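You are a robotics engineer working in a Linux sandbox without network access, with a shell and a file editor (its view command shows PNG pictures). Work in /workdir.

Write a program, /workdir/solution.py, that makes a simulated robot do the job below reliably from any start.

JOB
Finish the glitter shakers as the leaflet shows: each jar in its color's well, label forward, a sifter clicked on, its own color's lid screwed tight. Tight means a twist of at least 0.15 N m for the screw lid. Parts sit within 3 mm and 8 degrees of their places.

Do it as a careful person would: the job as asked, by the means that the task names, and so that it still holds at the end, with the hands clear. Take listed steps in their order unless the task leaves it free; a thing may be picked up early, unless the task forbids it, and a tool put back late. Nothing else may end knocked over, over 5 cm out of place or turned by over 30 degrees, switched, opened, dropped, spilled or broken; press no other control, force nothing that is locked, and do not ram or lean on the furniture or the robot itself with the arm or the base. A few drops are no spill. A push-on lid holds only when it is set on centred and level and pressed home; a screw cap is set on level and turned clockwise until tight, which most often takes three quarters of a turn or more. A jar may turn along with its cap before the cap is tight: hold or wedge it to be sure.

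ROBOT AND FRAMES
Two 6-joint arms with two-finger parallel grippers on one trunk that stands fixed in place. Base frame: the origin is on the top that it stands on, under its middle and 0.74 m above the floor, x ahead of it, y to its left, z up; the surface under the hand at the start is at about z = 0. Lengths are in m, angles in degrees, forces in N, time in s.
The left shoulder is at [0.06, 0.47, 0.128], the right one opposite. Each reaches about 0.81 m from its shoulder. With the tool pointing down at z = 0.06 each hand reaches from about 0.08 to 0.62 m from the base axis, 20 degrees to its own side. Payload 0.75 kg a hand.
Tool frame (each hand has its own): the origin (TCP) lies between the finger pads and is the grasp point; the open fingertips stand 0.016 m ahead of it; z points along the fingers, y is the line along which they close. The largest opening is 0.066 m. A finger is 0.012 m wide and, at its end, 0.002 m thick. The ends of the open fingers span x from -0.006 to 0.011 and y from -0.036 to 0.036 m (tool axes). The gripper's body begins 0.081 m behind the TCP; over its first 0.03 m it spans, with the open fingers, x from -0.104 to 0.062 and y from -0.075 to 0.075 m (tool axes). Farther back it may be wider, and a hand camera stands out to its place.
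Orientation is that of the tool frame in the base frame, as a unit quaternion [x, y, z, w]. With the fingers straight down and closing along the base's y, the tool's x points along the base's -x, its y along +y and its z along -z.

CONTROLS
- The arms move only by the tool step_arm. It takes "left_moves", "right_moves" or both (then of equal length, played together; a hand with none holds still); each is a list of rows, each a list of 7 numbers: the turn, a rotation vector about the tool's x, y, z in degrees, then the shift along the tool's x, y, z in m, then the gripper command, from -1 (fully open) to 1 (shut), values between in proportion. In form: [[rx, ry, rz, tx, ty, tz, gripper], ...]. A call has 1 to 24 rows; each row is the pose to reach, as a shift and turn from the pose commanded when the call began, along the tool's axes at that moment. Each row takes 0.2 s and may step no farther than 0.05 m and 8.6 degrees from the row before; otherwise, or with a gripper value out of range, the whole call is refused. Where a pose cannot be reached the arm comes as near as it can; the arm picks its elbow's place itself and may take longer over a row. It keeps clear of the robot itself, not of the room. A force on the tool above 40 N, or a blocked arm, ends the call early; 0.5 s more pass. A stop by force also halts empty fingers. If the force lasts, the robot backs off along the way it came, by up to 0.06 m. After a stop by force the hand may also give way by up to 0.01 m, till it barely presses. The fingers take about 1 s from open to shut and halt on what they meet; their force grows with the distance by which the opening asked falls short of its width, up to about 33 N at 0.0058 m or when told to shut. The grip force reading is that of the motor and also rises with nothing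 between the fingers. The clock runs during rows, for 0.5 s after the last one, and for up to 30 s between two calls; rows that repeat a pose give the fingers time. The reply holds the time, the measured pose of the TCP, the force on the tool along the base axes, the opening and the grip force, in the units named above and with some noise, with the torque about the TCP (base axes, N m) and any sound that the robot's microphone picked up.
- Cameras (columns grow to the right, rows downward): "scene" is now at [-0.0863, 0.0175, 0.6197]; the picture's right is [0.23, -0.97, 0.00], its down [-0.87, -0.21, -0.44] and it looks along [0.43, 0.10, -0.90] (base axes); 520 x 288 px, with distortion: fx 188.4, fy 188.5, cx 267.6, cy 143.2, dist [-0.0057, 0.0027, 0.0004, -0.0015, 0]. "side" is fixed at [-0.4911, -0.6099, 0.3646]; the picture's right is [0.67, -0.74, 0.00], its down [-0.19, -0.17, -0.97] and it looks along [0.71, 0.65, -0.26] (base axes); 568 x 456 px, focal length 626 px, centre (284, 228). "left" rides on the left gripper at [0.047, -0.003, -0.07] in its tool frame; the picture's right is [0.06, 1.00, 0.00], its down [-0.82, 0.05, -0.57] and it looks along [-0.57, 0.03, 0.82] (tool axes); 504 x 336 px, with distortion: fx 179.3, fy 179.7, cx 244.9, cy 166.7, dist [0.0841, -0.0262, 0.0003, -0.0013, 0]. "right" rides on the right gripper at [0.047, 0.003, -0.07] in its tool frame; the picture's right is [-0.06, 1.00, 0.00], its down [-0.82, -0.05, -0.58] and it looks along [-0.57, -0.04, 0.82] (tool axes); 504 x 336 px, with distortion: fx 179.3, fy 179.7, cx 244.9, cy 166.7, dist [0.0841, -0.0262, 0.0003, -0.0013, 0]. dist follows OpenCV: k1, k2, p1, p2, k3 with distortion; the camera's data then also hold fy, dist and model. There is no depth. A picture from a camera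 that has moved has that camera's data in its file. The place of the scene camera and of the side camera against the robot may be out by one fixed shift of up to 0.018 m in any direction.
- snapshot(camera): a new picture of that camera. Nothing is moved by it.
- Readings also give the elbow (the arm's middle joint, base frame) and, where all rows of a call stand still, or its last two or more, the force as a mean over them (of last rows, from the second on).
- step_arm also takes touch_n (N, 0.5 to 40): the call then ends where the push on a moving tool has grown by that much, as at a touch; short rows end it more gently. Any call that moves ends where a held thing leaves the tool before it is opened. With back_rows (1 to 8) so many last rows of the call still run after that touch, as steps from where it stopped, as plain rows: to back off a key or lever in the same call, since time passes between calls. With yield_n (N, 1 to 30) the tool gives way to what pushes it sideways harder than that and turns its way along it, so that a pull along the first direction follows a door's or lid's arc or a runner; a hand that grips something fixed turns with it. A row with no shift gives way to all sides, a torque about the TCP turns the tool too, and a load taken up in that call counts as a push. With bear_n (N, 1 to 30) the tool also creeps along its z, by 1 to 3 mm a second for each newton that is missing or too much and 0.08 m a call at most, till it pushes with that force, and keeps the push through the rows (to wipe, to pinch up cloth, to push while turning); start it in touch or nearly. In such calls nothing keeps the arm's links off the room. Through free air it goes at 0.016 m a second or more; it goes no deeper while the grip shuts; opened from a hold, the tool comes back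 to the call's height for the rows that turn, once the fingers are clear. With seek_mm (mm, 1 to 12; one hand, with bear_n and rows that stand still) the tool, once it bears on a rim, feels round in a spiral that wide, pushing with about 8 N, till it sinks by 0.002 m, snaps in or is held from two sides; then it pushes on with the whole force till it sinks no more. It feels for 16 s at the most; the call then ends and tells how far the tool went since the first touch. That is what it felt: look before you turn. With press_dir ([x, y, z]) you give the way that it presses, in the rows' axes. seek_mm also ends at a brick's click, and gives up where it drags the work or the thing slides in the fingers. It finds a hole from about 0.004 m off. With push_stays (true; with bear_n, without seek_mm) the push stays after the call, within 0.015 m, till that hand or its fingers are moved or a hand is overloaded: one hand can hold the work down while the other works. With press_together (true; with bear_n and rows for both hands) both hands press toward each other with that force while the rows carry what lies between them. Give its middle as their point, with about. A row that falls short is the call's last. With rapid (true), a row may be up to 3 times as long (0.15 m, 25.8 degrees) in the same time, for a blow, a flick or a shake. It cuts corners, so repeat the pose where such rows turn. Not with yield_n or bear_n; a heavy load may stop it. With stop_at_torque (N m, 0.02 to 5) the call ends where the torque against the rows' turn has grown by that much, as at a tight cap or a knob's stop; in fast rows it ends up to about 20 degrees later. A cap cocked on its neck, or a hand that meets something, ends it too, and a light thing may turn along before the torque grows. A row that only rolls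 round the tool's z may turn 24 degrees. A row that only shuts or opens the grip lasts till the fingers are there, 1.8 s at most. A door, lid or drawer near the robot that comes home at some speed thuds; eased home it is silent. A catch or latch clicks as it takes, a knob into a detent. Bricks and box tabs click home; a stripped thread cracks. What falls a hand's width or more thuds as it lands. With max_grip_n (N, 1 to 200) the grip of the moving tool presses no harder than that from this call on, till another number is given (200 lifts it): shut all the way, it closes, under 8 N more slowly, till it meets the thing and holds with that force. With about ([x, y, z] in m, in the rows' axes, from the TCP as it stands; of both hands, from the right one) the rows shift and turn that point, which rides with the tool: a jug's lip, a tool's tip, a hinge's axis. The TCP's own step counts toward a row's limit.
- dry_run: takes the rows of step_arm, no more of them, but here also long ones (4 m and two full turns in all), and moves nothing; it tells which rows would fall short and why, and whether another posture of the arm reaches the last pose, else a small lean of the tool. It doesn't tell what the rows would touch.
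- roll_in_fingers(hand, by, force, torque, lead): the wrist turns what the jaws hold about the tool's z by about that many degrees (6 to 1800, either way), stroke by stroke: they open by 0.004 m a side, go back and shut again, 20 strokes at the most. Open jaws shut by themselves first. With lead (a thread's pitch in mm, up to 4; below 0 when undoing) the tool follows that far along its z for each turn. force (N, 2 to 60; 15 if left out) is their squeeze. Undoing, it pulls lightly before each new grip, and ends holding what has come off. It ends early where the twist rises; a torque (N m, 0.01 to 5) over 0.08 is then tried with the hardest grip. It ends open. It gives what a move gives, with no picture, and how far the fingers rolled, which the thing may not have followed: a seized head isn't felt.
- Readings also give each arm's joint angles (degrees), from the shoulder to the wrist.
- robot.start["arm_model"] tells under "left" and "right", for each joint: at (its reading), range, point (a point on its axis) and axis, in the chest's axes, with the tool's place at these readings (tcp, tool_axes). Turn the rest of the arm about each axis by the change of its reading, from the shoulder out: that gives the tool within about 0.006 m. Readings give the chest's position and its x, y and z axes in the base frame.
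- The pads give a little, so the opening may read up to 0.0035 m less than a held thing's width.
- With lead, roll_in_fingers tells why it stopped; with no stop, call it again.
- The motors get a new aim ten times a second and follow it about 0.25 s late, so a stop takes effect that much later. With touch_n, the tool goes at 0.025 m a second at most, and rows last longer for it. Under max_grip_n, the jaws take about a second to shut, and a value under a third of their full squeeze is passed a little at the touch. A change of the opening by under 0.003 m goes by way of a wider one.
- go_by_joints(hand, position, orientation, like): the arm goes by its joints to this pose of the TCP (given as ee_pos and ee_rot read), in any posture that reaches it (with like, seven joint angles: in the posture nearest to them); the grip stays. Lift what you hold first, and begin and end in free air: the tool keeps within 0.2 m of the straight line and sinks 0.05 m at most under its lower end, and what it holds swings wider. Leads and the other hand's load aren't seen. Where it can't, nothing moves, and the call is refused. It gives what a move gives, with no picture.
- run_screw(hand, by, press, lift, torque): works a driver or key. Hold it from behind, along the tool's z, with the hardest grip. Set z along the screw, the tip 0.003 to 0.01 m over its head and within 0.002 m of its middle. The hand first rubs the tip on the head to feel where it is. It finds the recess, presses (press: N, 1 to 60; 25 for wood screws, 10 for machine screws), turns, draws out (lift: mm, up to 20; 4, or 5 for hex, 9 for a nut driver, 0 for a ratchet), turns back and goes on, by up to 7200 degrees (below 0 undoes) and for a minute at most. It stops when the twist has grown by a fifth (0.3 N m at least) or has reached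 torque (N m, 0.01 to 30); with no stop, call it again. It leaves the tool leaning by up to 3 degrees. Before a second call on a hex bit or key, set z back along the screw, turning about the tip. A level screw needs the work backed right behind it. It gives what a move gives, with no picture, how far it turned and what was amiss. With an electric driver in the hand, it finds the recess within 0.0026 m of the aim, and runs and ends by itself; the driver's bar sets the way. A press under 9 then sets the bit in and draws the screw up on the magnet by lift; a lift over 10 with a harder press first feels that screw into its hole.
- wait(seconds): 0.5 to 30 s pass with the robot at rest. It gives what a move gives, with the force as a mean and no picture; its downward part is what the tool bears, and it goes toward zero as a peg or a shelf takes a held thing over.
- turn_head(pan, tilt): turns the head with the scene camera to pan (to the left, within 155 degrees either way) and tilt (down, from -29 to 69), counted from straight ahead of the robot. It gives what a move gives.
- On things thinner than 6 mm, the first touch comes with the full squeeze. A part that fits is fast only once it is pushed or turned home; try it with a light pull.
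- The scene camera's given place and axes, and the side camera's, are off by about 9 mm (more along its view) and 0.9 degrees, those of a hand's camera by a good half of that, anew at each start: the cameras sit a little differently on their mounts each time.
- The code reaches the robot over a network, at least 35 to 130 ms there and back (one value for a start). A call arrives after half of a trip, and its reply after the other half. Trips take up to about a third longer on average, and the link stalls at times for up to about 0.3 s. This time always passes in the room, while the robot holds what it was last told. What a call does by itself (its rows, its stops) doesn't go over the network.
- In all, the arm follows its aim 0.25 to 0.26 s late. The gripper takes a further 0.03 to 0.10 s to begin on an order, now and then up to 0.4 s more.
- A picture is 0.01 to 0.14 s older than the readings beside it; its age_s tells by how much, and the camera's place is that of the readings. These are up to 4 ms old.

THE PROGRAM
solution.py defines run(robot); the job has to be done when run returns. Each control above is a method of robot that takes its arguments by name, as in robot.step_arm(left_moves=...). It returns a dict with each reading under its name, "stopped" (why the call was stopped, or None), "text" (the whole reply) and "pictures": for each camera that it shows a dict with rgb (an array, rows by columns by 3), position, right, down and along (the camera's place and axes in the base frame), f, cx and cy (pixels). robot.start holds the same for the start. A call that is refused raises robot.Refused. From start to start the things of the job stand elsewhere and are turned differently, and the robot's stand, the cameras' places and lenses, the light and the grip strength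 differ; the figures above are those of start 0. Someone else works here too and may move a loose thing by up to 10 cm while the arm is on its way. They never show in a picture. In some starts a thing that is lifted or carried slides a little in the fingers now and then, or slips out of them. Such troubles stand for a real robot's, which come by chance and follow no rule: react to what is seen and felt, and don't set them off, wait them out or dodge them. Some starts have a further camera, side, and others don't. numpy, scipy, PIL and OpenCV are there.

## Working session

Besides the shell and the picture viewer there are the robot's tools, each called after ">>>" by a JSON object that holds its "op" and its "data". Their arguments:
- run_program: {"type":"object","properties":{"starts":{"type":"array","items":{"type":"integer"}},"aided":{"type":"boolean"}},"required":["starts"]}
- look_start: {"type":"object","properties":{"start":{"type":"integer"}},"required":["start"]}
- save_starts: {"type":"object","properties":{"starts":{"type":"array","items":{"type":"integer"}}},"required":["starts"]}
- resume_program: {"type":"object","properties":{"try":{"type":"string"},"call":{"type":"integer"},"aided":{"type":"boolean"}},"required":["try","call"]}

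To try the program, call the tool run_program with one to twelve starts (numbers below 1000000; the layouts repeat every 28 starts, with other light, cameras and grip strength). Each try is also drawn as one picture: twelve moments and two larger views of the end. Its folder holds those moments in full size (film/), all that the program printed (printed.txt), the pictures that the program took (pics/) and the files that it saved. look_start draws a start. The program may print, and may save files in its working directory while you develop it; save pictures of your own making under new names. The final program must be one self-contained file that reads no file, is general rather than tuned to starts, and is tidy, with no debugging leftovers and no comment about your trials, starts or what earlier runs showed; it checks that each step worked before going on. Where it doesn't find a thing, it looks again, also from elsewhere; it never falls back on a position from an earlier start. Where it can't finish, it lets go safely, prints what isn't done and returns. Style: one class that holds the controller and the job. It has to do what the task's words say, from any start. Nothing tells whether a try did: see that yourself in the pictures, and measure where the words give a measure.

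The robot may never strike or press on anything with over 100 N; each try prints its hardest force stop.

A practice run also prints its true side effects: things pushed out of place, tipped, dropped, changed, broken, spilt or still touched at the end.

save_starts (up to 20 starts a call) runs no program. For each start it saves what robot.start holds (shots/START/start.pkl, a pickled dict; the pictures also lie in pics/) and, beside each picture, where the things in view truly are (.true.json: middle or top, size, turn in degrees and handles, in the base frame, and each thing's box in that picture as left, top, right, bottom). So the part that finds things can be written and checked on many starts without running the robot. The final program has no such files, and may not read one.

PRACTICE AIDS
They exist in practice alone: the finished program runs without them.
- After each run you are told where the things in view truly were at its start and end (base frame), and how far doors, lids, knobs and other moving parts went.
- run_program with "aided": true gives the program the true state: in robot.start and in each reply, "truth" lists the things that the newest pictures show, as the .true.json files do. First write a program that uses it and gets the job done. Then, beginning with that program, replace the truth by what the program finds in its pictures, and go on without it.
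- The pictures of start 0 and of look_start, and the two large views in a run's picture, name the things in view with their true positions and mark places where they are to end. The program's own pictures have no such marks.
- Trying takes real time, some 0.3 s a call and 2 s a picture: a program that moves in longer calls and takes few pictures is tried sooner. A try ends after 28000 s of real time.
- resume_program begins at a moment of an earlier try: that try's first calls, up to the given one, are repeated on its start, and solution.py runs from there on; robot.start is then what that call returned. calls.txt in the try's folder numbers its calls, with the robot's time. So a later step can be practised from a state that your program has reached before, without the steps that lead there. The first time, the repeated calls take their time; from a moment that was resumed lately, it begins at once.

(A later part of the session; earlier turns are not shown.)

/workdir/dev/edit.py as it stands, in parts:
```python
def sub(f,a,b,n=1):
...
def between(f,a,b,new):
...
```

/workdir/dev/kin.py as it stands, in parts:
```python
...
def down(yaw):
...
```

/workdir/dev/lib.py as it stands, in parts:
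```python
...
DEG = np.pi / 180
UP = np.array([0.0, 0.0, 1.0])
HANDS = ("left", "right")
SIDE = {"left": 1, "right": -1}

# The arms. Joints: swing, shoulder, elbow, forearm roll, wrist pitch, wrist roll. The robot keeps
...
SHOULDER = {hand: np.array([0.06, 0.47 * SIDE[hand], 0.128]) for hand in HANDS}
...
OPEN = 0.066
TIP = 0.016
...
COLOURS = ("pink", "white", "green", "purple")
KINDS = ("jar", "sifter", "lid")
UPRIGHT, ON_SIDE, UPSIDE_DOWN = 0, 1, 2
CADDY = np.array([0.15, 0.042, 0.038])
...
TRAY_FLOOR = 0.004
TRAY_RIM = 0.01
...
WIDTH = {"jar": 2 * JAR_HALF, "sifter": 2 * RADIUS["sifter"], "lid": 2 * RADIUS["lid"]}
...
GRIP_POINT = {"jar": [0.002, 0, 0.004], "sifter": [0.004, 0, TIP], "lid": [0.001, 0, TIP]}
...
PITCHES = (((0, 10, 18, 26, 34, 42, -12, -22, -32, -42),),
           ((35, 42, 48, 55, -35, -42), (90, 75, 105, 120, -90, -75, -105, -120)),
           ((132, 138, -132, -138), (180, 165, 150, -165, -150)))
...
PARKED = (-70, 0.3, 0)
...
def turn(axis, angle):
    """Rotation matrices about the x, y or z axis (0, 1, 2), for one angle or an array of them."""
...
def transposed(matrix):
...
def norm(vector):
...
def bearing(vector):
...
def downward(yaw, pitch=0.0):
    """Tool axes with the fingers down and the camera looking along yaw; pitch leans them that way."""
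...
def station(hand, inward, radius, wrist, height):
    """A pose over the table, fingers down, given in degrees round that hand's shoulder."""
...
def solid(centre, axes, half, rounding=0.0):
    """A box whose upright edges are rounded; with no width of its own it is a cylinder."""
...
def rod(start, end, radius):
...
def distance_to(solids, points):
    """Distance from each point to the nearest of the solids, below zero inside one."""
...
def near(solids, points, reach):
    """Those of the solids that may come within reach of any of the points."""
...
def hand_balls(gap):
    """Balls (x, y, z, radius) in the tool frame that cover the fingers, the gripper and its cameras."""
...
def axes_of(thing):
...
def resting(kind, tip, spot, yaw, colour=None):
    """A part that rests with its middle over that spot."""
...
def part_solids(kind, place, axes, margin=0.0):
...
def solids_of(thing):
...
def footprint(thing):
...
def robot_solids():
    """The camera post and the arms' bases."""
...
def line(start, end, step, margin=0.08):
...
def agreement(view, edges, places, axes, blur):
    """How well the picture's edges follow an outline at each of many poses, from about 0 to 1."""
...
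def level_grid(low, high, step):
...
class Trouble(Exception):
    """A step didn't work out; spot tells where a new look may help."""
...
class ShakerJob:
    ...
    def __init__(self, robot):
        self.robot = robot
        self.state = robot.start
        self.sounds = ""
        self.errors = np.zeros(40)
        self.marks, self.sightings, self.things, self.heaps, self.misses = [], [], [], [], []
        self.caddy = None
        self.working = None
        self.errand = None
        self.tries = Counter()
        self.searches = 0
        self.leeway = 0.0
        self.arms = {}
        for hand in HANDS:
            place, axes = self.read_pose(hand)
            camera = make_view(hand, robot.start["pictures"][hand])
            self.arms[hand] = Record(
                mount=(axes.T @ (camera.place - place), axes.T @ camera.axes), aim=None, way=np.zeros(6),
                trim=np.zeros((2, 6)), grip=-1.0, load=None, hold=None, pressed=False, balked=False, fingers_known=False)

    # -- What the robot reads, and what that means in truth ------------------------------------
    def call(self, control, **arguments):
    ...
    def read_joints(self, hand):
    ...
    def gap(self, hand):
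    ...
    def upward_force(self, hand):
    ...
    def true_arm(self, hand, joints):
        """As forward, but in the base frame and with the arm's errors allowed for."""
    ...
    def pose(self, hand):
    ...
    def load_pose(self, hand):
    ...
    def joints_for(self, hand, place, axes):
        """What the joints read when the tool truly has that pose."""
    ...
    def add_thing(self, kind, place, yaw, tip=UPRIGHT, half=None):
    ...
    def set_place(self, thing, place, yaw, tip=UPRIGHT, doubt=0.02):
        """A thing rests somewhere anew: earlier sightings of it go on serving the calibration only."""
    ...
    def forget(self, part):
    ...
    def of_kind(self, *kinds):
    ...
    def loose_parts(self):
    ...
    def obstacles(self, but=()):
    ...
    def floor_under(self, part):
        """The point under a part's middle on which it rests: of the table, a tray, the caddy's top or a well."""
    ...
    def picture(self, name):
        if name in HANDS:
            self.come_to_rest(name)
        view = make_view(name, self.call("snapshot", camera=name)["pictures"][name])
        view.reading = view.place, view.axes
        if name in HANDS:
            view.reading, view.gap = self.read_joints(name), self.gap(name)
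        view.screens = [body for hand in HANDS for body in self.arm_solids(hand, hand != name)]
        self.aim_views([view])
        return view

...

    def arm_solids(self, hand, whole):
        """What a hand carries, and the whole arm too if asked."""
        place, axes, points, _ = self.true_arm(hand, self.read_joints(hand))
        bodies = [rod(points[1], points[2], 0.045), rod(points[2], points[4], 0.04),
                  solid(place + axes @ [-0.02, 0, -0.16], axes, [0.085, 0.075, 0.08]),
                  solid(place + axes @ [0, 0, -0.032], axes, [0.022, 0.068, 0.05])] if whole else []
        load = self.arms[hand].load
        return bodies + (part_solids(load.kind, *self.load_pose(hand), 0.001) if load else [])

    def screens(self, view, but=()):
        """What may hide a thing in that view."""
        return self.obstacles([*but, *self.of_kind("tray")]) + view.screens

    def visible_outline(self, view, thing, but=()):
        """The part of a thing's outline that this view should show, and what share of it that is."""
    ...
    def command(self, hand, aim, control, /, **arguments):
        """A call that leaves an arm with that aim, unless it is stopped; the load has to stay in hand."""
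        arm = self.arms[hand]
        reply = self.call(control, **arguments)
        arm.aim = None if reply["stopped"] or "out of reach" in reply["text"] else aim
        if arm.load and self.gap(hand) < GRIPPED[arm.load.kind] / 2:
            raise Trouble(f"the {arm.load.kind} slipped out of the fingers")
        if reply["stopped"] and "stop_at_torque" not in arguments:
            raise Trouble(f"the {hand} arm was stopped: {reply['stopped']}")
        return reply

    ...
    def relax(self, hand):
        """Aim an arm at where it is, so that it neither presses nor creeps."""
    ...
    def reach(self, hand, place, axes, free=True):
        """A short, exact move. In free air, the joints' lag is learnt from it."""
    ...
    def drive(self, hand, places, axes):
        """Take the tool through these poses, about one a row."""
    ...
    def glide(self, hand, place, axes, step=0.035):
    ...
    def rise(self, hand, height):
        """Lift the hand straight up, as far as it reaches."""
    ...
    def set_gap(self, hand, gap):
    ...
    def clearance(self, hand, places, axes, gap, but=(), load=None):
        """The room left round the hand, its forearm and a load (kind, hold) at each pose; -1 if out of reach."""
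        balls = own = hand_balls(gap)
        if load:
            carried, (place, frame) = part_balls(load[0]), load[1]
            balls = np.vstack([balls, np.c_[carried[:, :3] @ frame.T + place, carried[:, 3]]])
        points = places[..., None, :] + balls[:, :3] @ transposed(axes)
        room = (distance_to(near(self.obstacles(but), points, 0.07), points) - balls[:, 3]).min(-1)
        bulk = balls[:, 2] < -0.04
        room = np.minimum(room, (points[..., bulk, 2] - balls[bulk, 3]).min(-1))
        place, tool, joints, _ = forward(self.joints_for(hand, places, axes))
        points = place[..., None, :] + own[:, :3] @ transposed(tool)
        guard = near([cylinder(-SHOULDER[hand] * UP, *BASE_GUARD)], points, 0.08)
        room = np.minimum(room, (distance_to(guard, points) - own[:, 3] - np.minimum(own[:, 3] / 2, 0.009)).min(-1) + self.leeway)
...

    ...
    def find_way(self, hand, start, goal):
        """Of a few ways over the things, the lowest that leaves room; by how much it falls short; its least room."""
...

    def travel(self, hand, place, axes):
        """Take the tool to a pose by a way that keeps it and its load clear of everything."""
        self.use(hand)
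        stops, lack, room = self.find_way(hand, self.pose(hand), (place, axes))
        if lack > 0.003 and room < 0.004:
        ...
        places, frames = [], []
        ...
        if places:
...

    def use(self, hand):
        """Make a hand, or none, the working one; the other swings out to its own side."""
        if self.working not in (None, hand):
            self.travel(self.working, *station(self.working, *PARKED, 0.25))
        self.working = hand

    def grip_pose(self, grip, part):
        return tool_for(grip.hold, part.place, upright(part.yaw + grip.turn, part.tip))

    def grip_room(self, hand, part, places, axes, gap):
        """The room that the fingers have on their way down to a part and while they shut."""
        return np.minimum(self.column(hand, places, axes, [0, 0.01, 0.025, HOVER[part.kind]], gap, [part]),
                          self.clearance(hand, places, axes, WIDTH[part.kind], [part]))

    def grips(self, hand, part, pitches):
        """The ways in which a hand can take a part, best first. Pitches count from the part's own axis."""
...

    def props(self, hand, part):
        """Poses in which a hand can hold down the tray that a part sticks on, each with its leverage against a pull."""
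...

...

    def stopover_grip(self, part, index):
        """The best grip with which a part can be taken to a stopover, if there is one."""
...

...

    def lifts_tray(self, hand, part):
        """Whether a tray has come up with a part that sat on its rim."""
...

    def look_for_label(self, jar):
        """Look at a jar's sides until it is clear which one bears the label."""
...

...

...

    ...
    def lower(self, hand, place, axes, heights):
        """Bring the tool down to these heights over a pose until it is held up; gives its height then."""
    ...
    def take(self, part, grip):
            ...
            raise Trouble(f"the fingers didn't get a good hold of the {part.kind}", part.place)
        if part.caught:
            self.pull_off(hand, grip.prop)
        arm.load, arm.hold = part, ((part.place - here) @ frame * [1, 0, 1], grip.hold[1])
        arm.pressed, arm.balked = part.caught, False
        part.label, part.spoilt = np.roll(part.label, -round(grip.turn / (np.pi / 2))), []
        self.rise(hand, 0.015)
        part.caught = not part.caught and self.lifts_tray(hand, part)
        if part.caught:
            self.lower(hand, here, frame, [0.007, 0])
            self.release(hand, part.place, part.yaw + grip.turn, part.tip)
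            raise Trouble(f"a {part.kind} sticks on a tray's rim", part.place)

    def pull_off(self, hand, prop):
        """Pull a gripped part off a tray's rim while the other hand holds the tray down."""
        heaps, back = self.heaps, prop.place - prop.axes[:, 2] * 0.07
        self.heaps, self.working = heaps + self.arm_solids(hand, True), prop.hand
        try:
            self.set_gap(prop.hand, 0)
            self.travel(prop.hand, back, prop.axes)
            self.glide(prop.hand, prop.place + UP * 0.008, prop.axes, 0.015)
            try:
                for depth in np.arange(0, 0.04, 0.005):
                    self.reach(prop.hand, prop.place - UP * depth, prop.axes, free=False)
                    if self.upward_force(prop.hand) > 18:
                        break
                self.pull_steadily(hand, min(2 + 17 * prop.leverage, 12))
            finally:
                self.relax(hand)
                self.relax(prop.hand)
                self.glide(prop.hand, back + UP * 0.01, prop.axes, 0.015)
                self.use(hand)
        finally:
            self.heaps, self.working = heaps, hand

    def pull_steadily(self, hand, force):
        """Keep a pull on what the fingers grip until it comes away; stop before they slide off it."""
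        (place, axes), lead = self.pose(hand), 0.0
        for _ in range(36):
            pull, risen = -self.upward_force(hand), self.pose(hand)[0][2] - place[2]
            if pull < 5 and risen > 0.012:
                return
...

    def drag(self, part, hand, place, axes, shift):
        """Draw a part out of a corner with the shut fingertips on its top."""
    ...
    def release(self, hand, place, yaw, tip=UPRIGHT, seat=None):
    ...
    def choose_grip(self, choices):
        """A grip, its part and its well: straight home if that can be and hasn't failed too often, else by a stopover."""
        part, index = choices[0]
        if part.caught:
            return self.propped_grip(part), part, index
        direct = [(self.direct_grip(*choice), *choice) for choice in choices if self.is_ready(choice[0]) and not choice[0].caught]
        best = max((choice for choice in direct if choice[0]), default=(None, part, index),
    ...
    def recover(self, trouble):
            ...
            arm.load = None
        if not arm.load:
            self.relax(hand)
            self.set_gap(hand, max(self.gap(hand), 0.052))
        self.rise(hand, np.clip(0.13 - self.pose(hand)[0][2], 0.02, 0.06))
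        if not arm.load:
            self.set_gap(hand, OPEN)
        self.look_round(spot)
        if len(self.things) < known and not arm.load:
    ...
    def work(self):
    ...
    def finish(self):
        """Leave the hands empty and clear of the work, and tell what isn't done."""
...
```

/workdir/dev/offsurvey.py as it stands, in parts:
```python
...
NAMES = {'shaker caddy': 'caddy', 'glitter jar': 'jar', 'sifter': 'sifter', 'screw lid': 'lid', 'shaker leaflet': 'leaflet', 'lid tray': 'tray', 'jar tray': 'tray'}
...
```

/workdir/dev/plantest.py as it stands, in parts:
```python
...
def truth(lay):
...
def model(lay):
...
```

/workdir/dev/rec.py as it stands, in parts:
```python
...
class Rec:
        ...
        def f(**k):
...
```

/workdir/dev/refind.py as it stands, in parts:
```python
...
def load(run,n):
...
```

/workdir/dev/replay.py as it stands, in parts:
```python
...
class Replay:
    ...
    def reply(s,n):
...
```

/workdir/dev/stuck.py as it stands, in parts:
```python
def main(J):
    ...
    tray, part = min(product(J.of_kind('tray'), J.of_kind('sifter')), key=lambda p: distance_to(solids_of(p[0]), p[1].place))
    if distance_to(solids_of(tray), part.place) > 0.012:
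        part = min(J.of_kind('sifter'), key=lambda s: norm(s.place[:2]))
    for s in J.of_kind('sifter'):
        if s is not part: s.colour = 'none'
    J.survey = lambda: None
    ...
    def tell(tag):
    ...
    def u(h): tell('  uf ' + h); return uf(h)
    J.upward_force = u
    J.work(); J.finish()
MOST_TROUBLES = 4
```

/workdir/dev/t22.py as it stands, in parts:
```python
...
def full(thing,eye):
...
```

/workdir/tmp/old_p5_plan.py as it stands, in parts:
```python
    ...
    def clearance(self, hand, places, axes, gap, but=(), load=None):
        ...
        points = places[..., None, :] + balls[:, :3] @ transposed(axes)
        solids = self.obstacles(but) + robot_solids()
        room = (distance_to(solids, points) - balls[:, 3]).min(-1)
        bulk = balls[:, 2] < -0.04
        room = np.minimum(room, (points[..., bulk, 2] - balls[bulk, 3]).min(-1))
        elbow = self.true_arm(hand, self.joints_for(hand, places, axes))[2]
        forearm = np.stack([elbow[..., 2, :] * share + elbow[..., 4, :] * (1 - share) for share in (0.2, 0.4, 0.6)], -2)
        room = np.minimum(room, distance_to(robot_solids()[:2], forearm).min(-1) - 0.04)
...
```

```bash
cd /workdir && export OMP_NUM_THREADS=1 && cp -r parts parts_022 && python3 - <<'E'
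exec(open('dev/edit.py').read())
sub('p4_core.py',"pressed=False, balked=False, fingers_known=False)","pressed=False, balked=False,\n                out=False, fingers_known=False)")
between('p4_core.py','    def arm_solids(','    def screens(','''    def arm_solids(self, hand, joints):
        place, axes, points, _ = self.true_arm(hand, joints)
        return [rod(points[1], points[2], 0.045), rod(points[2], points[4], 0.04),
                solid(place + axes @ [-0.02, 0, -0.16], axes, [0.085, 0.075, 0.08]),
                solid(place + axes @ [0, 0, -0.032], axes, [0.022, 0.068, 0.05])]

''')
sub('p4_core.py',"        view.screens = [body for hand in HANDS for body in self.arm_solids(hand, hand != name)]\n",
'''        view.screens = []
        for hand, arm in self.arms.items():
            view.screens += self.arm_solids(hand, self.read_joints(hand)) if hand != name else []
            view.screens += part_solids(arm.load.kind, *self.load_pose(hand), 0.001) if arm.load else []
''')
sub('p4_core.py','''        arm.aim = None if reply["stopped"] or "out of reach" in reply["text"] else aim
''','''        arm.aim = None if "out of reach" in reply["text"] else aim
        for halted in self.arms.values() if reply["stopped"] else ():
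            halted.aim = None
''')
sub('p6_plan.py','''        points = places[..., None, :] + balls[:, :3] @ transposed(axes)
        room = (distance_to(near(self.obstacles(but), points, 0.07), points) - balls[:, 3]).min(-1)
''','''        solids = self.obstacles(but)
        if all(arm.out for arm in self.arms.values()):
            solids += self.arm_solids(OTHER[hand], self.read_joints(OTHER[hand]))
        points = places[..., None, :] + balls[:, :3] @ transposed(axes)
        room = (distance_to(near(solids, points, 0.07), points) - balls[:, 3]).min(-1)
''')
sub('p0_head.py','SIDE = {"left": 1, "right": -1}\n','OTHER = {"left": "right", "right": "left"}\nSIDE = {"left": 1, "right": -1}\n')
sub('p6_plan.py','''    def travel(self, hand, place, axes):
        """Take the tool to a pose by a way that keeps it and its load clear of everything."""
        self.use(hand)
''','''    def cross(self, hand, place, axes):
        """Take the tool to a pose by a way that keeps it and its load clear of everything."""
''')
between('p6_plan.py','    def use(self, hand):','    def grip_pose(','''    def use(self, hand):
        """Make a hand, or none, the working one; the other swings out to its own side."""
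        for other, arm in self.arms.items():
            if other != hand and arm.out:
                self.cross(other, *station(other, *PARKED, 0.25))
            arm.out = arm.out and other == hand
        self.working = hand
        if hand:
            self.arms[hand].out = True

    def travel(self, hand, place, axes):
        self.use(hand)
        self.cross(hand, place, axes)

''')
between('p6_plan.py','    def props(','    def stopover_grip(','''    def rim_under(self, part):
        """The tray on whose rim a part sits and the way across that rim, if it sits on one."""
        for tray in self.of_kind("tray"):
            for number, rim in enumerate(solids_of(tray)):
                if distance_to([rim], part.place) < WIDTH[part.kind] / 2 - 0.002:
                    return tray, axes_of(tray)[:, number // 2]
        return None

    def props(self, hand, tray, part):
        """Poses in which a hand can hold a tray down, each with its leverage against a pull on that part."""
        half, frame = np.array(tray.half), axes_of(tray)
        at, spots = (part.place - tray.place) @ frame, level_grid(0.015 - half, half - 0.015, 0.01).reshape(-1, 3)
        leverage = np.min([(half - side * spots[:, :2]) / np.maximum(half - side * at[:2], 0.01) for side in (-1, 1)], (0, 2))
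        spots, found = tray.place + spots @ frame.T + UP * TRAY_FLOOR, []
        for pitch, roll in product((0, 20, 35, 45, 55), (0, 90, -90)):
            axes = downward(bearing(spots - SHOULDER[hand]), pitch * DEG) @ turn(2, roll * DEG)
            ways = (spots - axes @ GRIP_POINT["sifter"])[:, None] - axes[:, None, :, 2] * [[0], [0.03], [0.07]]
            room = self.clearance(hand, ways, np.repeat(axes[:, None], 3, 1), 0).min(1)
            found += [Record(way=ways[k], axes=axes[k], leverage=leverage[k])
                      for k in np.flatnonzero((room > 0.004) & (leverage > 0.3))]
        return sorted(found, key=lambda prop: -prop.leverage)

    def propped_grip(self, part):
        """The best grip across the rim that a part sticks on, with room for the other hand to hold the tray down."""
        (tray, across), options, shut = self.rim_under(part), [], hand_balls(0)
        for hand in HANDS:
            props = self.props(OTHER[hand], tray, part)
            balls = np.array([prop.way[:, None] + shut[:, :3] @ prop.axes.T for prop in props]).reshape(-1, 3, len(shut), 3)
            grips = [grip for grip in self.grips(hand, part, PITCHES[UPRIGHT][0]) if abs(grip.closing @ across) > 0.85]
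            for grip in grips[:25]:
                arm = self.arm_solids(hand, self.joints_for(hand, *self.grip_pose(grip, part)))
                for k in np.flatnonzero((distance_to(arm, balls) - shut[:, 3]).min((1, 2)) > 0.004)[:1]:
                    grip.prop = props[k]
                    grip.merit += 0.01 * props[k].leverage + 0.02 * abs(grip.closing @ across)
                    options.append(grip)
        return max(options, key=lambda grip: grip.merit, default=None)

''')
between('p7_look.py','    def lifts_tray(','    def look_for_label(','''    def sticks(self, hand, part):
        """Whether a part that sat on a tray's rim has stayed down or has brought the tray up with it."""
        if not self.rim_under(part):
            return False
        tray, view = self.rim_under(part)[0], self.picture(hand)
        edges = self.visible_outline(view, tray)[0]
        edges = edges[norm(edges[:, :3] - (part.place - tray.place) @ axes_of(tray)) < 0.12]
        lifts = np.linspace(0, self.load_pose(hand)[0][2] - part.place[2], 12)
        if lifts[-1] < 0.007 or not len(edges):
            return lifts[-1] < 0.007
        return np.argmax(agreement(view, edges, tray.place + np.outer(lifts, UP), axes_of(tray), 1)) > 5

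''')
between('p8_steps.py','''        if part.caught:
            self.pull_off(''','    def drag(','''        if part.caught:
            self.hold_tray_down(OTHER[hand], grip.prop)
            self.pull_loose(hand, min(2 + 20 * grip.prop.leverage, 13))
            self.push_off(part, grip)
            raise Trouble(f"the {part.kind} had to be worked off a tray's rim", part.place)
        arm.load, arm.hold = part, ((part.place - here) @ frame * [1, 0, 1], grip.hold[1])
        arm.pressed, arm.balked = False, False
        part.label, part.spoilt = np.roll(part.label, -round(grip.turn / (np.pi / 2))), []
        self.rise(hand, 0.015)
        part.caught = self.sticks(hand, part)
        if part.caught:
            self.lower(hand, here, frame, [0.007, 0])
            self.release(hand, part.place, part.yaw + grip.turn, part.tip)
            raise Trouble(f"a {part.kind} sticks on a tray's rim", part.place)

    def hold_tray_down(self, hand, prop):
        self.arms[hand].out = True
        self.set_gap(hand, 0)
        self.cross(hand, prop.way[-1], prop.axes)
        self.glide(hand, prop.way[0] + UP * 0.008, prop.axes, 0.015)
        for depth in np.arange(0, 0.05, 0.005):
            self.reach(hand, prop.way[0] - UP * depth, prop.axes, free=False)
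            if self.upward_force(hand) > 21:
                break

    def pull_loose(self, hand, force):
        """Keep a steady pull on what the fingers grip until it gives."""
        (place, axes), lead, pull = self.pose(hand), 0.0, 0.0
        for _ in range(90):
            if pull < force:
                lead += 0.0015
                self.reach(hand, place + UP * lead, axes, free=False)
            self.command(hand, self.arms[hand].aim, "wait", seconds=2)
            before, pull = pull, -self.upward_force(hand)
            if pull < before - 2.5 or lead > (0.004 if pull < 6 else 0.025):
                break

    def push_off(self, part, grip):
        """Open the fingers round a loosened part and sweep it off its rim, to the side with more room."""
        hand = grip.hand
        self.relax(hand)
        self.set_gap(hand, WIDTH[part.kind] + 0.008)
        place, axes = self.pose(hand)
        place[2] = TRAY_RIM + 0.003 - TIP * axes[2, 2]
        shifts = np.outer([1, -1], axes[:, 1] * [1, 1, 0]) * (WIDTH[part.kind] / 2 + 0.016)
        others = [part, *self.of_kind("tray")]
        shift = shifts[self.clearance(hand, place + shifts, np.tile(axes, (2, 1, 1)), self.gap(hand), others).argmax()]
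        self.reach(hand, place, axes, free=False)
        self.drive(hand, place + np.outer(np.linspace(0.05, 1, 20), shift), np.tile(axes, (20, 1, 1)))
        self.set_place(part, self.pose(hand)[0] * [1, 1, 0], part.yaw, part.tip)
        self.set_place(part, part.place + self.floor_under(part) * UP, part.yaw, part.tip)
        part.caught = False

''')
sub('p9_job.py','''        if not arm.load:
            self.set_gap(hand, OPEN)
''','''        if not arm.load:
            self.set_gap(hand, OPEN)
        if self.arms[OTHER[hand]].out:
            self.relax(OTHER[hand])
            self.rise(OTHER[hand], 0.06)
            self.set_gap(OTHER[hand], OPEN)
''')
sub('p9_job.py','''        part, index = choices[0]
        if part.caught:
''','''        part, index = choices[0]
        part.caught = part.caught and bool(self.rim_under(part))
        if part.caught:
''')
E
python3 dev/build.py && cat > dev/t23.py <<'E'
import os,sys
exec(open('/workdir/dev/plantest.py').read().split("if __name__=='__main__':\n    for lay")[0])
for seed in range(3):
    os.environ['SEED']=str(seed)
    J=model(20)
    tray, part = min(product(J.of_kind('tray'), J.of_kind('sifter')), key=lambda p: distance_to(solids_of(p[0]), p[1].place))
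    part.caught=True
    t0=time.process_time()
    g=J.propped_grip(part)
    print(seed,part.place,g and (g.hand,g.height,round(g.gap,3),np.arccos(-g.hold[1][2,2])/DEG,round(g.room,4),g.closing,g.prop.way[0],g.prop.leverage),time.process_time()-t0)
    if not g: continue
    hand=g.hand; p,a=J.grip_pose(g,part); J.travel(hand,p+UP*.035,a); J.drive(hand,[p],[a])
    J.read_joints=lambda h:J.joints_for(h,*J.pose(h))
    prop=g.prop; back=prop.way[-1]; ph=OTHER[hand]
    print(' joints',J.joints_for(hand,p,a)/DEG, J.joints_for(ph,prop.way[0],prop.axes)/DEG)
    J.arms[ph].out=True; J.gap=lambda h:0 if h==ph else .044
    stops,lack,room=J.find_way(ph,J.pose(ph),(back,prop.axes)); print('  lack',lack,'room',room,[s[0].round(3) for s in stops])
    J.drive(ph,[prop.way[0]],[prop.axes])
    sh=np.outer([1,-1],a[:,1])*.034; print('  push',sh[0],J.clearance(hand,p+UP*.006+sh,np.tile(a,(2,1,1)),.044,[part,*J.of_kind('tray')]))
E
python3 dev/t23.py; grep -n "arm_solids\|lifts_tray" dev/*.py | grep -v lib.py
```

```text
0 [ 0.22 -0.19  0.01] ('right', 0.0025, 0.054, np.float64(0.0), np.float64(0.0106), array([-0.87, -0.5 ,  0.  ]), array([ 0.36, -0.16,  0.02]), np.float64(0.5034722222222224)) 5.307500553
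 joints [ 59.74   7.94 121.8    2.28  49.41 -57.33] [-63.84  60.49  36.59  -0.9   46.85 -88.14]
  lack -0.0019921410048904485 room 0.007398001187393656 [array([0.16, 0.75, 0.25]), array([0.16, 0.75, 0.25]), array([0.16, 0.75, 0.25]), array([ 0.35, -0.12,  0.1 ]), array([ 0.35, -0.12,  0.1 ]), array([ 0.35, -0.12,  0.07])]
  push [-0.03 -0.02  0.  ] [ 0.03 -0.03]
1 [ 0.22 -0.19  0.01] ('right', 0.0025, 0.054, np.float64(0.0), np.float64(0.0106), array([-0.87, -0.5 ,  0.  ]), array([ 0.36, -0.16,  0.02]), np.float64(0.5034722222222224)) 4.082818489
 joints [ 59.59   7.81 123.43   1.5   49.32 -59.18] [-63.68  59.63  38.16   0.72  45.39 -86.99]
  lack -0.0019921410048904485 room 0.0074019994650520015 [array([0.16, 0.75, 0.25]), array([0.16, 0.75, 0.25]), array([0.16, 0.75, 0.25]), array([ 0.35, -0.12,  0.1 ]), array([ 0.35, -0.12,  0.1 ]), array([ 0.35, -0.12,  0.07])]
  push [-0.03 -0.02  0.  ] [ 0.03 -0.03]
2 [ 0.22 -0.19  0.01] ('right', 0.0025, 0.054, np.float64(0.0), np.float64(0.0106), array([-0.87, -0.5 ,  0.  ]), array([ 0.36, -0.16,  0.02]), np.float64(0.5034722222222224)) 4.4076448290000005
 joints [ 60.97   8.39 121.86   0.03  48.22 -59.91] [-63.44  61.09  36.29  -0.44  45.92 -89.2 ]
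  lack -0.0019921410048904485 room 0.007399048836031026 [array([0.16, 0.75, 0.25]), array([0.16, 0.75, 0.25]), array([0.16, 0.75, 0.25]), array([ 0.35, -0.12,  0.1 ]), array([ 0.35, -0.12,  0.1 ]), array([ 0.35, -0.12,  0.07])]
  push [-0.03 -0.02  0.  ] [ 0.03 -0.03]
```

```bash
cd /workdir && export OMP_NUM_THREADS=1 && python3 - <<'E'
exec(open('dev/edit.py').read())
between('p8_steps.py','''        self.set_place(part, self.pose(hand)[0] * [1, 1, 0], part.yaw, part.tip)''','    def drag(','''        self.forget(part)

''')
E
python3 dev/build.py && cat > dev/t24.py <<'E'
exec(open('/workdir/dev/plantest.py').read().split("if __name__=='__main__':\n    for lay")[0])
img=np.full((900,1400,3),255,np.uint8)
def px(p): return (int(700-p[1]*1000),int(780-p[0]*1000))
col={'jar':(255,0,0),'sifter':(0,150,0),'lid':(0,0,255)}
for lay in range(28):
    J=model(lay); P=J.of_kind(*KINDS); c=J.caddy
    d=[[norm((a.place-b.place)[:2]) for b in P if b is not a] for a in P]
    dc=[distance_to(solids_of(c),p.place+UP*.005) for p in P]
    tr=J.of_kind('tray'); lf=J.of_kind('leaflet')[0]
    print(lay,'cad',c.place[:2].round(2),round(c.yaw/DEG),'trays',[(tuple(t.place[:2].round(2).tolist()),round(t.yaw/DEG)) for t in tr],'leaf',lf.place[:2].round(2),'mind %.3f cad %.3f'%(np.min(d),min(dc)),'rim',[p.kind[0] for p in P if J.rim_under(p)], [t['tilt'] for t in truth(lay) if t['name'] in NAMES and t.get('tilt',0)>1])
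    for p in P: cv2.circle(img,px(p.place),5,col[p.kind],-1)
    cv2.line(img,px(c.place+axes_of(c)[:,0]*.15),px(c.place-axes_of(c)[:,0]*.15),(150,100,0),1)
for s in SHOULDER.values(): cv2.circle(img,px(s),105,(0,0,0),1); cv2.circle(img,px(s),560,(150,150,150),1)
cv2.circle(img,px([0,0]),48,(0,0,0),1)
cv2.imwrite('tmp/b.png',img[...,::-1])
E
python3 dev/t24.py
```

```text
0 cad [0.32 0.06] -54 trays [((0.32, -0.24), -90), ((0.33, 0.35), -96)] leaf [0.57 0.05] mind 0.065 cad 0.096 rim [] []
1 cad [0.25 0.05] -179 trays [((0.26, -0.28), -90), ((0.26, 0.28), -90)] leaf [0.52 0.  ] mind 0.077 cad 0.056 rim [] []
2 cad [ 0.3  -0.05] 1 trays [((0.36, -0.24), -90), ((0.35, 0.33), -90)] leaf [0.62 0.04] mind 0.067 cad 0.069 rim [] []
3 cad [0.33 0.07] -90 trays [((0.36, -0.24), -90), ((0.36, 0.34), -90)] leaf [0.62 0.05] mind 0.068 cad 0.049 rim [] []
4 cad [0.29 0.07] 50 trays [((0.36, -0.24), -90), ((0.4, 0.33), -90)] leaf [0.62 0.05] mind 0.081 cad 0.085 rim [] []
5 cad [0.28 0.05] -90 trays [((0.32, -0.24), -90)] leaf [0.57 0.05] mind 0.086 cad 0.047 rim [] []
no leaflet 6
6 cad [ 0.32 -0.04] -86 trays [((0.36, -0.34), -88), ((0.38, 0.25), -86)] leaf [0.62 0.  ] mind 0.086 cad 0.065 rim [] []
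7 cad [0.23 0.06] -86 trays [((0.26, -0.24), -90)] leaf [0.53 0.09] mind 0.097 cad 0.058 rim [] []
8 cad [0.33 0.05] -90 trays [((0.36, -0.24), -90), ((0.36, 0.34), -90)] leaf [0.63 0.06] mind 0.072 cad 0.042 rim [] []
9 cad [0.24 0.13] 156 trays [((0.32, -0.18), -90), ((0.31, 0.38), -90)] leaf [0.57 0.1 ] mind 0.046 cad 0.072 rim ['j'] [4]
10 cad [0.23 0.1 ] -5 trays [((0.32, -0.24), -90), ((0.32, 0.31), -86)] leaf [0.57 0.05] mind 0.082 cad 0.104 rim [] []
11 cad [0.33 0.05] -90 trays [((0.38, 0.34), -83), ((0.36, -0.24), -90)] leaf [0.62 0.05] mind 0.066 cad 0.044 rim [] []
12 cad [0.35 0.1 ] 104 trays [((0.32, -0.18), -90), ((0.31, 0.38), -90)] leaf [0.57 0.1 ] mind 0.071 cad 0.117 rim [] []
13 cad [0.19 0.13] -3 trays [((0.26, -0.24), -90)] leaf [0.52 0.05] mind 0.073 cad 0.059 rim [] []
14 cad [0.27 0.01] -91 trays [((0.32, -0.28), -90), ((0.31, 0.28), -90)] leaf [0.57 0.  ] mind 0.120 cad 0.052 rim [] []
15 cad [0.34 0.  ] -92 trays [((0.36, -0.28), -90), ((0.36, 0.28), -90)] leaf [0.62 0.  ] mind 0.079 cad 0.062 rim [] []
16 cad [0.28 0.1 ] -90 trays [((0.32, -0.18), -90), ((0.34, 0.38), -97)] leaf [0.57 0.1 ] mind 0.082 cad 0.056 rim [] []
17 cad [ 0.31 -0.05] -92 trays [((0.36, 0.24), -90), ((0.36, -0.34), -90)] leaf [ 0.62 -0.06] mind 0.069 cad 0.044 rim [] []
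18 cad [0.25 0.08] 168 trays [((0.36, -0.24), -90), ((0.36, 0.34), -90)] leaf [0.61 0.1 ] mind 0.072 cad 0.070 rim [] []
19 cad [0.23 0.05] -90 trays [((0.26, -0.24), -90)] leaf [0.52 0.06] mind 0.071 cad 0.042 rim [] []
20 cad [0.19 0.15] -178 trays [((0.36, 0.36), -97), ((0.36, -0.24), -90)] leaf [0.63 0.06] mind 0.057 cad 0.055 rim ['s'] []
21 cad [0.2  0.11] 177 trays [((0.26, -0.18), -90), ((0.26, 0.38), -90)] leaf [0.52 0.1 ] mind 0.060 cad 0.086 rim [] []
22 cad [0.28 0.11] -89 trays [((0.32, -0.18), -90), ((0.33, 0.42), -81)] leaf [0.57 0.1 ] mind 0.097 cad 0.047 rim [] []
23 cad [0.19 0.1 ] 2 trays [((0.31, 0.34), -90)] leaf [0.55 0.09] mind 0.078 cad 0.065 rim [] []
24 cad [0.33 0.1 ] -90 trays [((0.36, -0.18), -90), ((0.4, 0.38), -93)] leaf [0.62 0.1 ] mind 0.086 cad 0.046 rim [] []
25 cad [ 0.33 -0.07] -93 trays [((0.36, -0.34), -90), ((0.36, 0.22), -89)] leaf [ 0.62 -0.09] mind 0.076 cad 0.054 rim [] []
26 cad [ 0.33 -0.03] -88 trays [((0.38, 0.26), -96), ((0.36, -0.34), -90)] leaf [ 0.62 -0.05] mind 0.079 cad 0.052 rim [] []
27 cad [0.32 0.05] -89 trays [((0.36, -0.24), -90)] leaf [0.63 0.04] mind 0.072 cad 0.074 rim [] []
```

View /workdir/tmp/b.png

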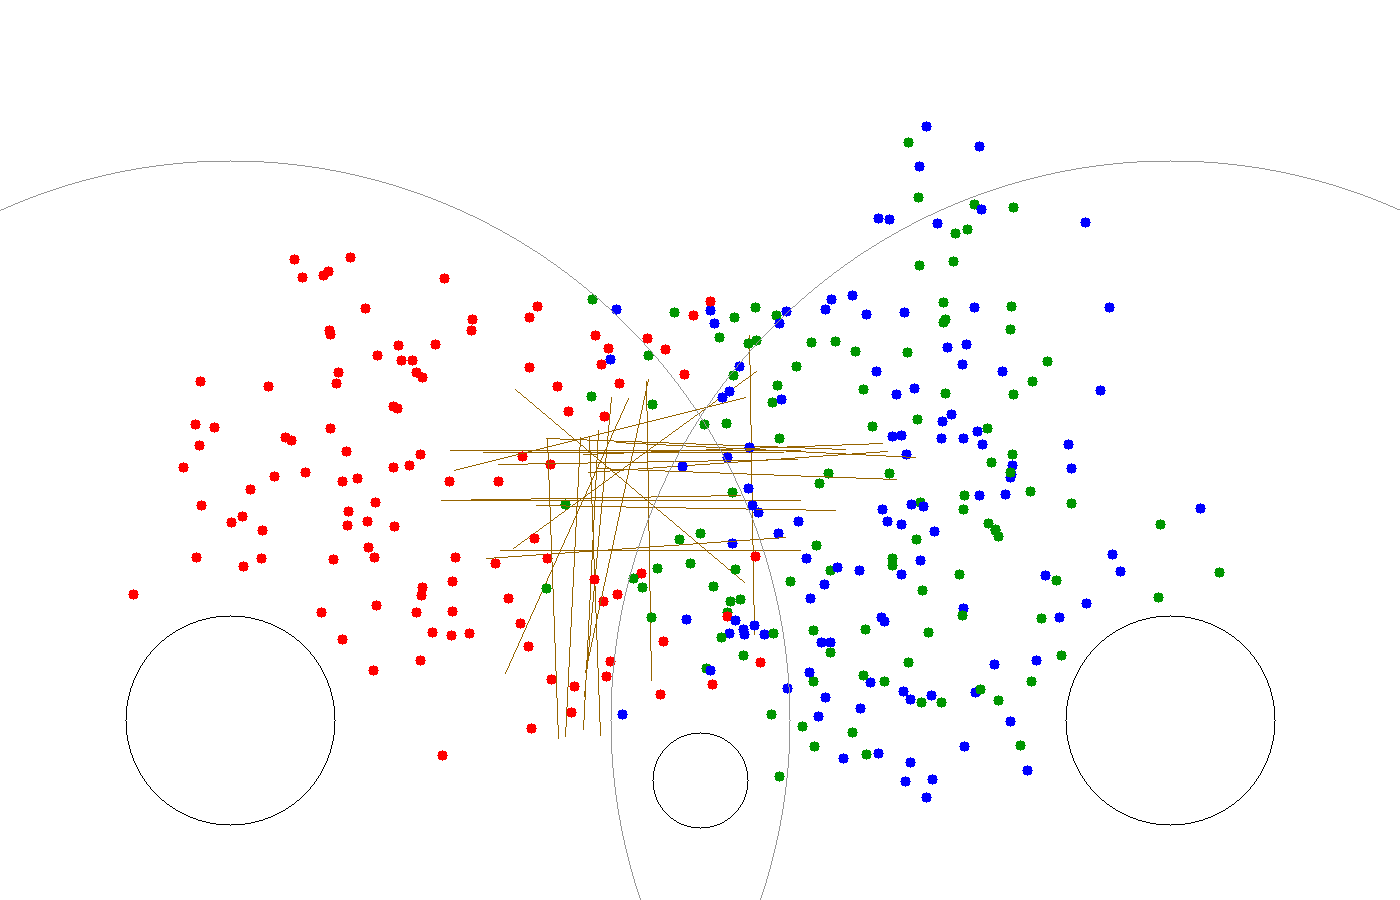

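```bash
cd /workdir && export OMP_NUM_THREADS=1 && python3 - <<'E'
exec(open('dev/edit.py').read())
sub('p7_look.py','''"""Whether a part that sat on a tray's rim has stayed down or has brought the tray up with it."""
        if not self.rim_under(part):''','''"""Whether a hollow part that sat on a tray's rim has stayed down or has brought the tray up with it."""
        if part.kind == "jar" or not self.rim_under(part):''')
sub('dev/stuck.py','''    if distance_to(solids_of(tray), part.place) > 0.012:
        part = min(J.of_kind('sifter'), key=lambda s: norm(s.place[:2]))
''','''    if distance_to(solids_of(tray), part.place) > 0.012:
        J.survey = lambda: None
        J.work(); J.finish(); return
''')
sub('dev/stuck.py','MOST_TROUBLES = 4','MOST_TROUBLES = 7')
sub('dev/stuck.py',"    J.upward_force = u\n","    J.upward_force = u\n    po = J.push_off\n    def p(a, b): tell('before push'); po(a, b); J.call('snapshot', camera='right'); J.call('wait', seconds=0.5); tell('after push')\n    J.push_off = p\n")
E
python3 dev/build.py dev/trace.py dev/stuck.py && cp dev/lib.py tmp/lib_mc.py && cat > dev/randlay.py <<'E'
"""Planning on random new layouts: N0 N1 [-v]"""
import sys,io,contextlib; exec(open('/workdir/dev/plantest.py').read().split("if __name__=='__main__':\n    for lay")[0])
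POOL={k:[] for k in KINDS}; CAD=[]
for lay in range(28):
    T=truth(lay); lf=[t for t in T if t['name']=='shaker leaflet']; o=np.r_[np.array(lf[0]['centre'][:2])-[.57,.05],0] if lf else np.array([.05,-.1,0])
    for t in T:
        k=NAMES.get(t['name'])
        if k in KINDS: POOL[k].append(np.r_[t['centre'][:2],0]-o)
        if k=='caddy': CAD.append((np.r_[t['centre'][:2],0]-o,t['yaw']*DEG))
POOL['sifter']=POOL['lid']=POOL['sifter']+POOL['lid']
def layout(n):
    rng=np.random.default_rng(n); J=model(n%28); lf=J.of_kind('leaflet')[0]; o=(lf.place-[.57,.05,0])*[1,1,0]
    J.things=[t for t in J.things if t.kind not in KINDS]
    for _ in range(200):
        p,y=CAD[rng.integers(28)]; J.set_place(J.caddy,p+o+np.r_[rng.normal(size=2)*.012,0],y+rng.normal()*8*DEG)
        pts=J.caddy.place+level_grid(-CADDY[:2],CADDY[:2]+.001,.012).reshape(-1,3)@axes_of(J.caddy).T+UP*.005
        if distance_to([footprint(t) for t in J.of_kind('tray')]+solids_of(lf)+robot_solids(),pts).min()>.01: break
    for k in KINDS:
        for i in range(4):
            while True:
                p=POOL[k][rng.integers(len(POOL[k]))]+o+np.r_[rng.normal(size=2)*.015,0]; t=resting(k,0,p,0); q=p+UP*.005
                if (all(norm((p-u.place)[:2])>.06 for u in J.of_kind(*KINDS)) and distance_to(solids_of(J.caddy),q)>.042 and distance_to(solids_of(lf)+J.heaps,q)>.035
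                    and distance_to(robot_solids(),q)>.022 and distance_to([b for u in J.of_kind('tray') for b in solids_of(u)],q)>(.028 if k=='jar' else WIDTH[k]/2) and -.025<p[0]<.66): break
            th=J.add_thing(k,J.floor_under(t),rng.uniform(-np.pi,np.pi))
            if k!='sifter': th.colour=COLOURS[i]; th.label[0]=1
    J.drag=lambda part,h,p,a,s:(J.set_place(part,part.place+s,part.yaw),J.log.append('DRAG'))
    return J
if __name__=='__main__':
    n0,n1=map(int,sys.argv[1:3]); ok=0
    for n in range(n0,n1):
        J=layout(n); t0=time.process_time(); ot=J.open_tasks
        J.open_tasks=lambda:ot() if time.process_time()-t0<240 else None
        with contextlib.redirect_stdout(io.StringIO()) as f: J.work()
        h=sum(t.home for t in J.things); ok+=h==12
        if h<12 or f.getvalue() or '-v' in sys.argv: print(n,h,'cad',J.caddy.place[:2].round(3),round(J.caddy.yaw/DEG),[(t.kind,t.colour,t.place[:2].round(3).tolist()) for t in J.loose_parts()][:4],'%.0fs'%(time.process_time()-t0),' '.join(J.log)[-150:],dict(Counter(f.getvalue().splitlines())),flush=True)
        else: print(n,'ok %.0fs'%(time.process_time()-t0),flush=True)
    print(ok,'of',n1-n0)
E
timeout 200 python3 dev/randlay.py 0 3 -v; (nohup python3 dev/randlay.py 3 150 > tmp/rl1.txt 2>&1 &)
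```

```text
0 12 cad [0.21 0.07] 3 [] 9s lJ lJ lJ lJ(p22) > lJ rS rS rS > lS rS > lS rL rL rL(p22) > lL rL > lL {}
1 12 cad [0.2  0.08] -13 [] 9s lJ lJ lJ lJ lS rS rS rS(p18) > lS lL rL(p22) > lL rL > lL rL > lL {}
2 12 cad [0.26 0.05] -18 [] 7s lJ lJ lJ lJ rS rS rS rS rL rL(p12) > rL rL(p10) > lL rL > lL {}
3 of 3
```

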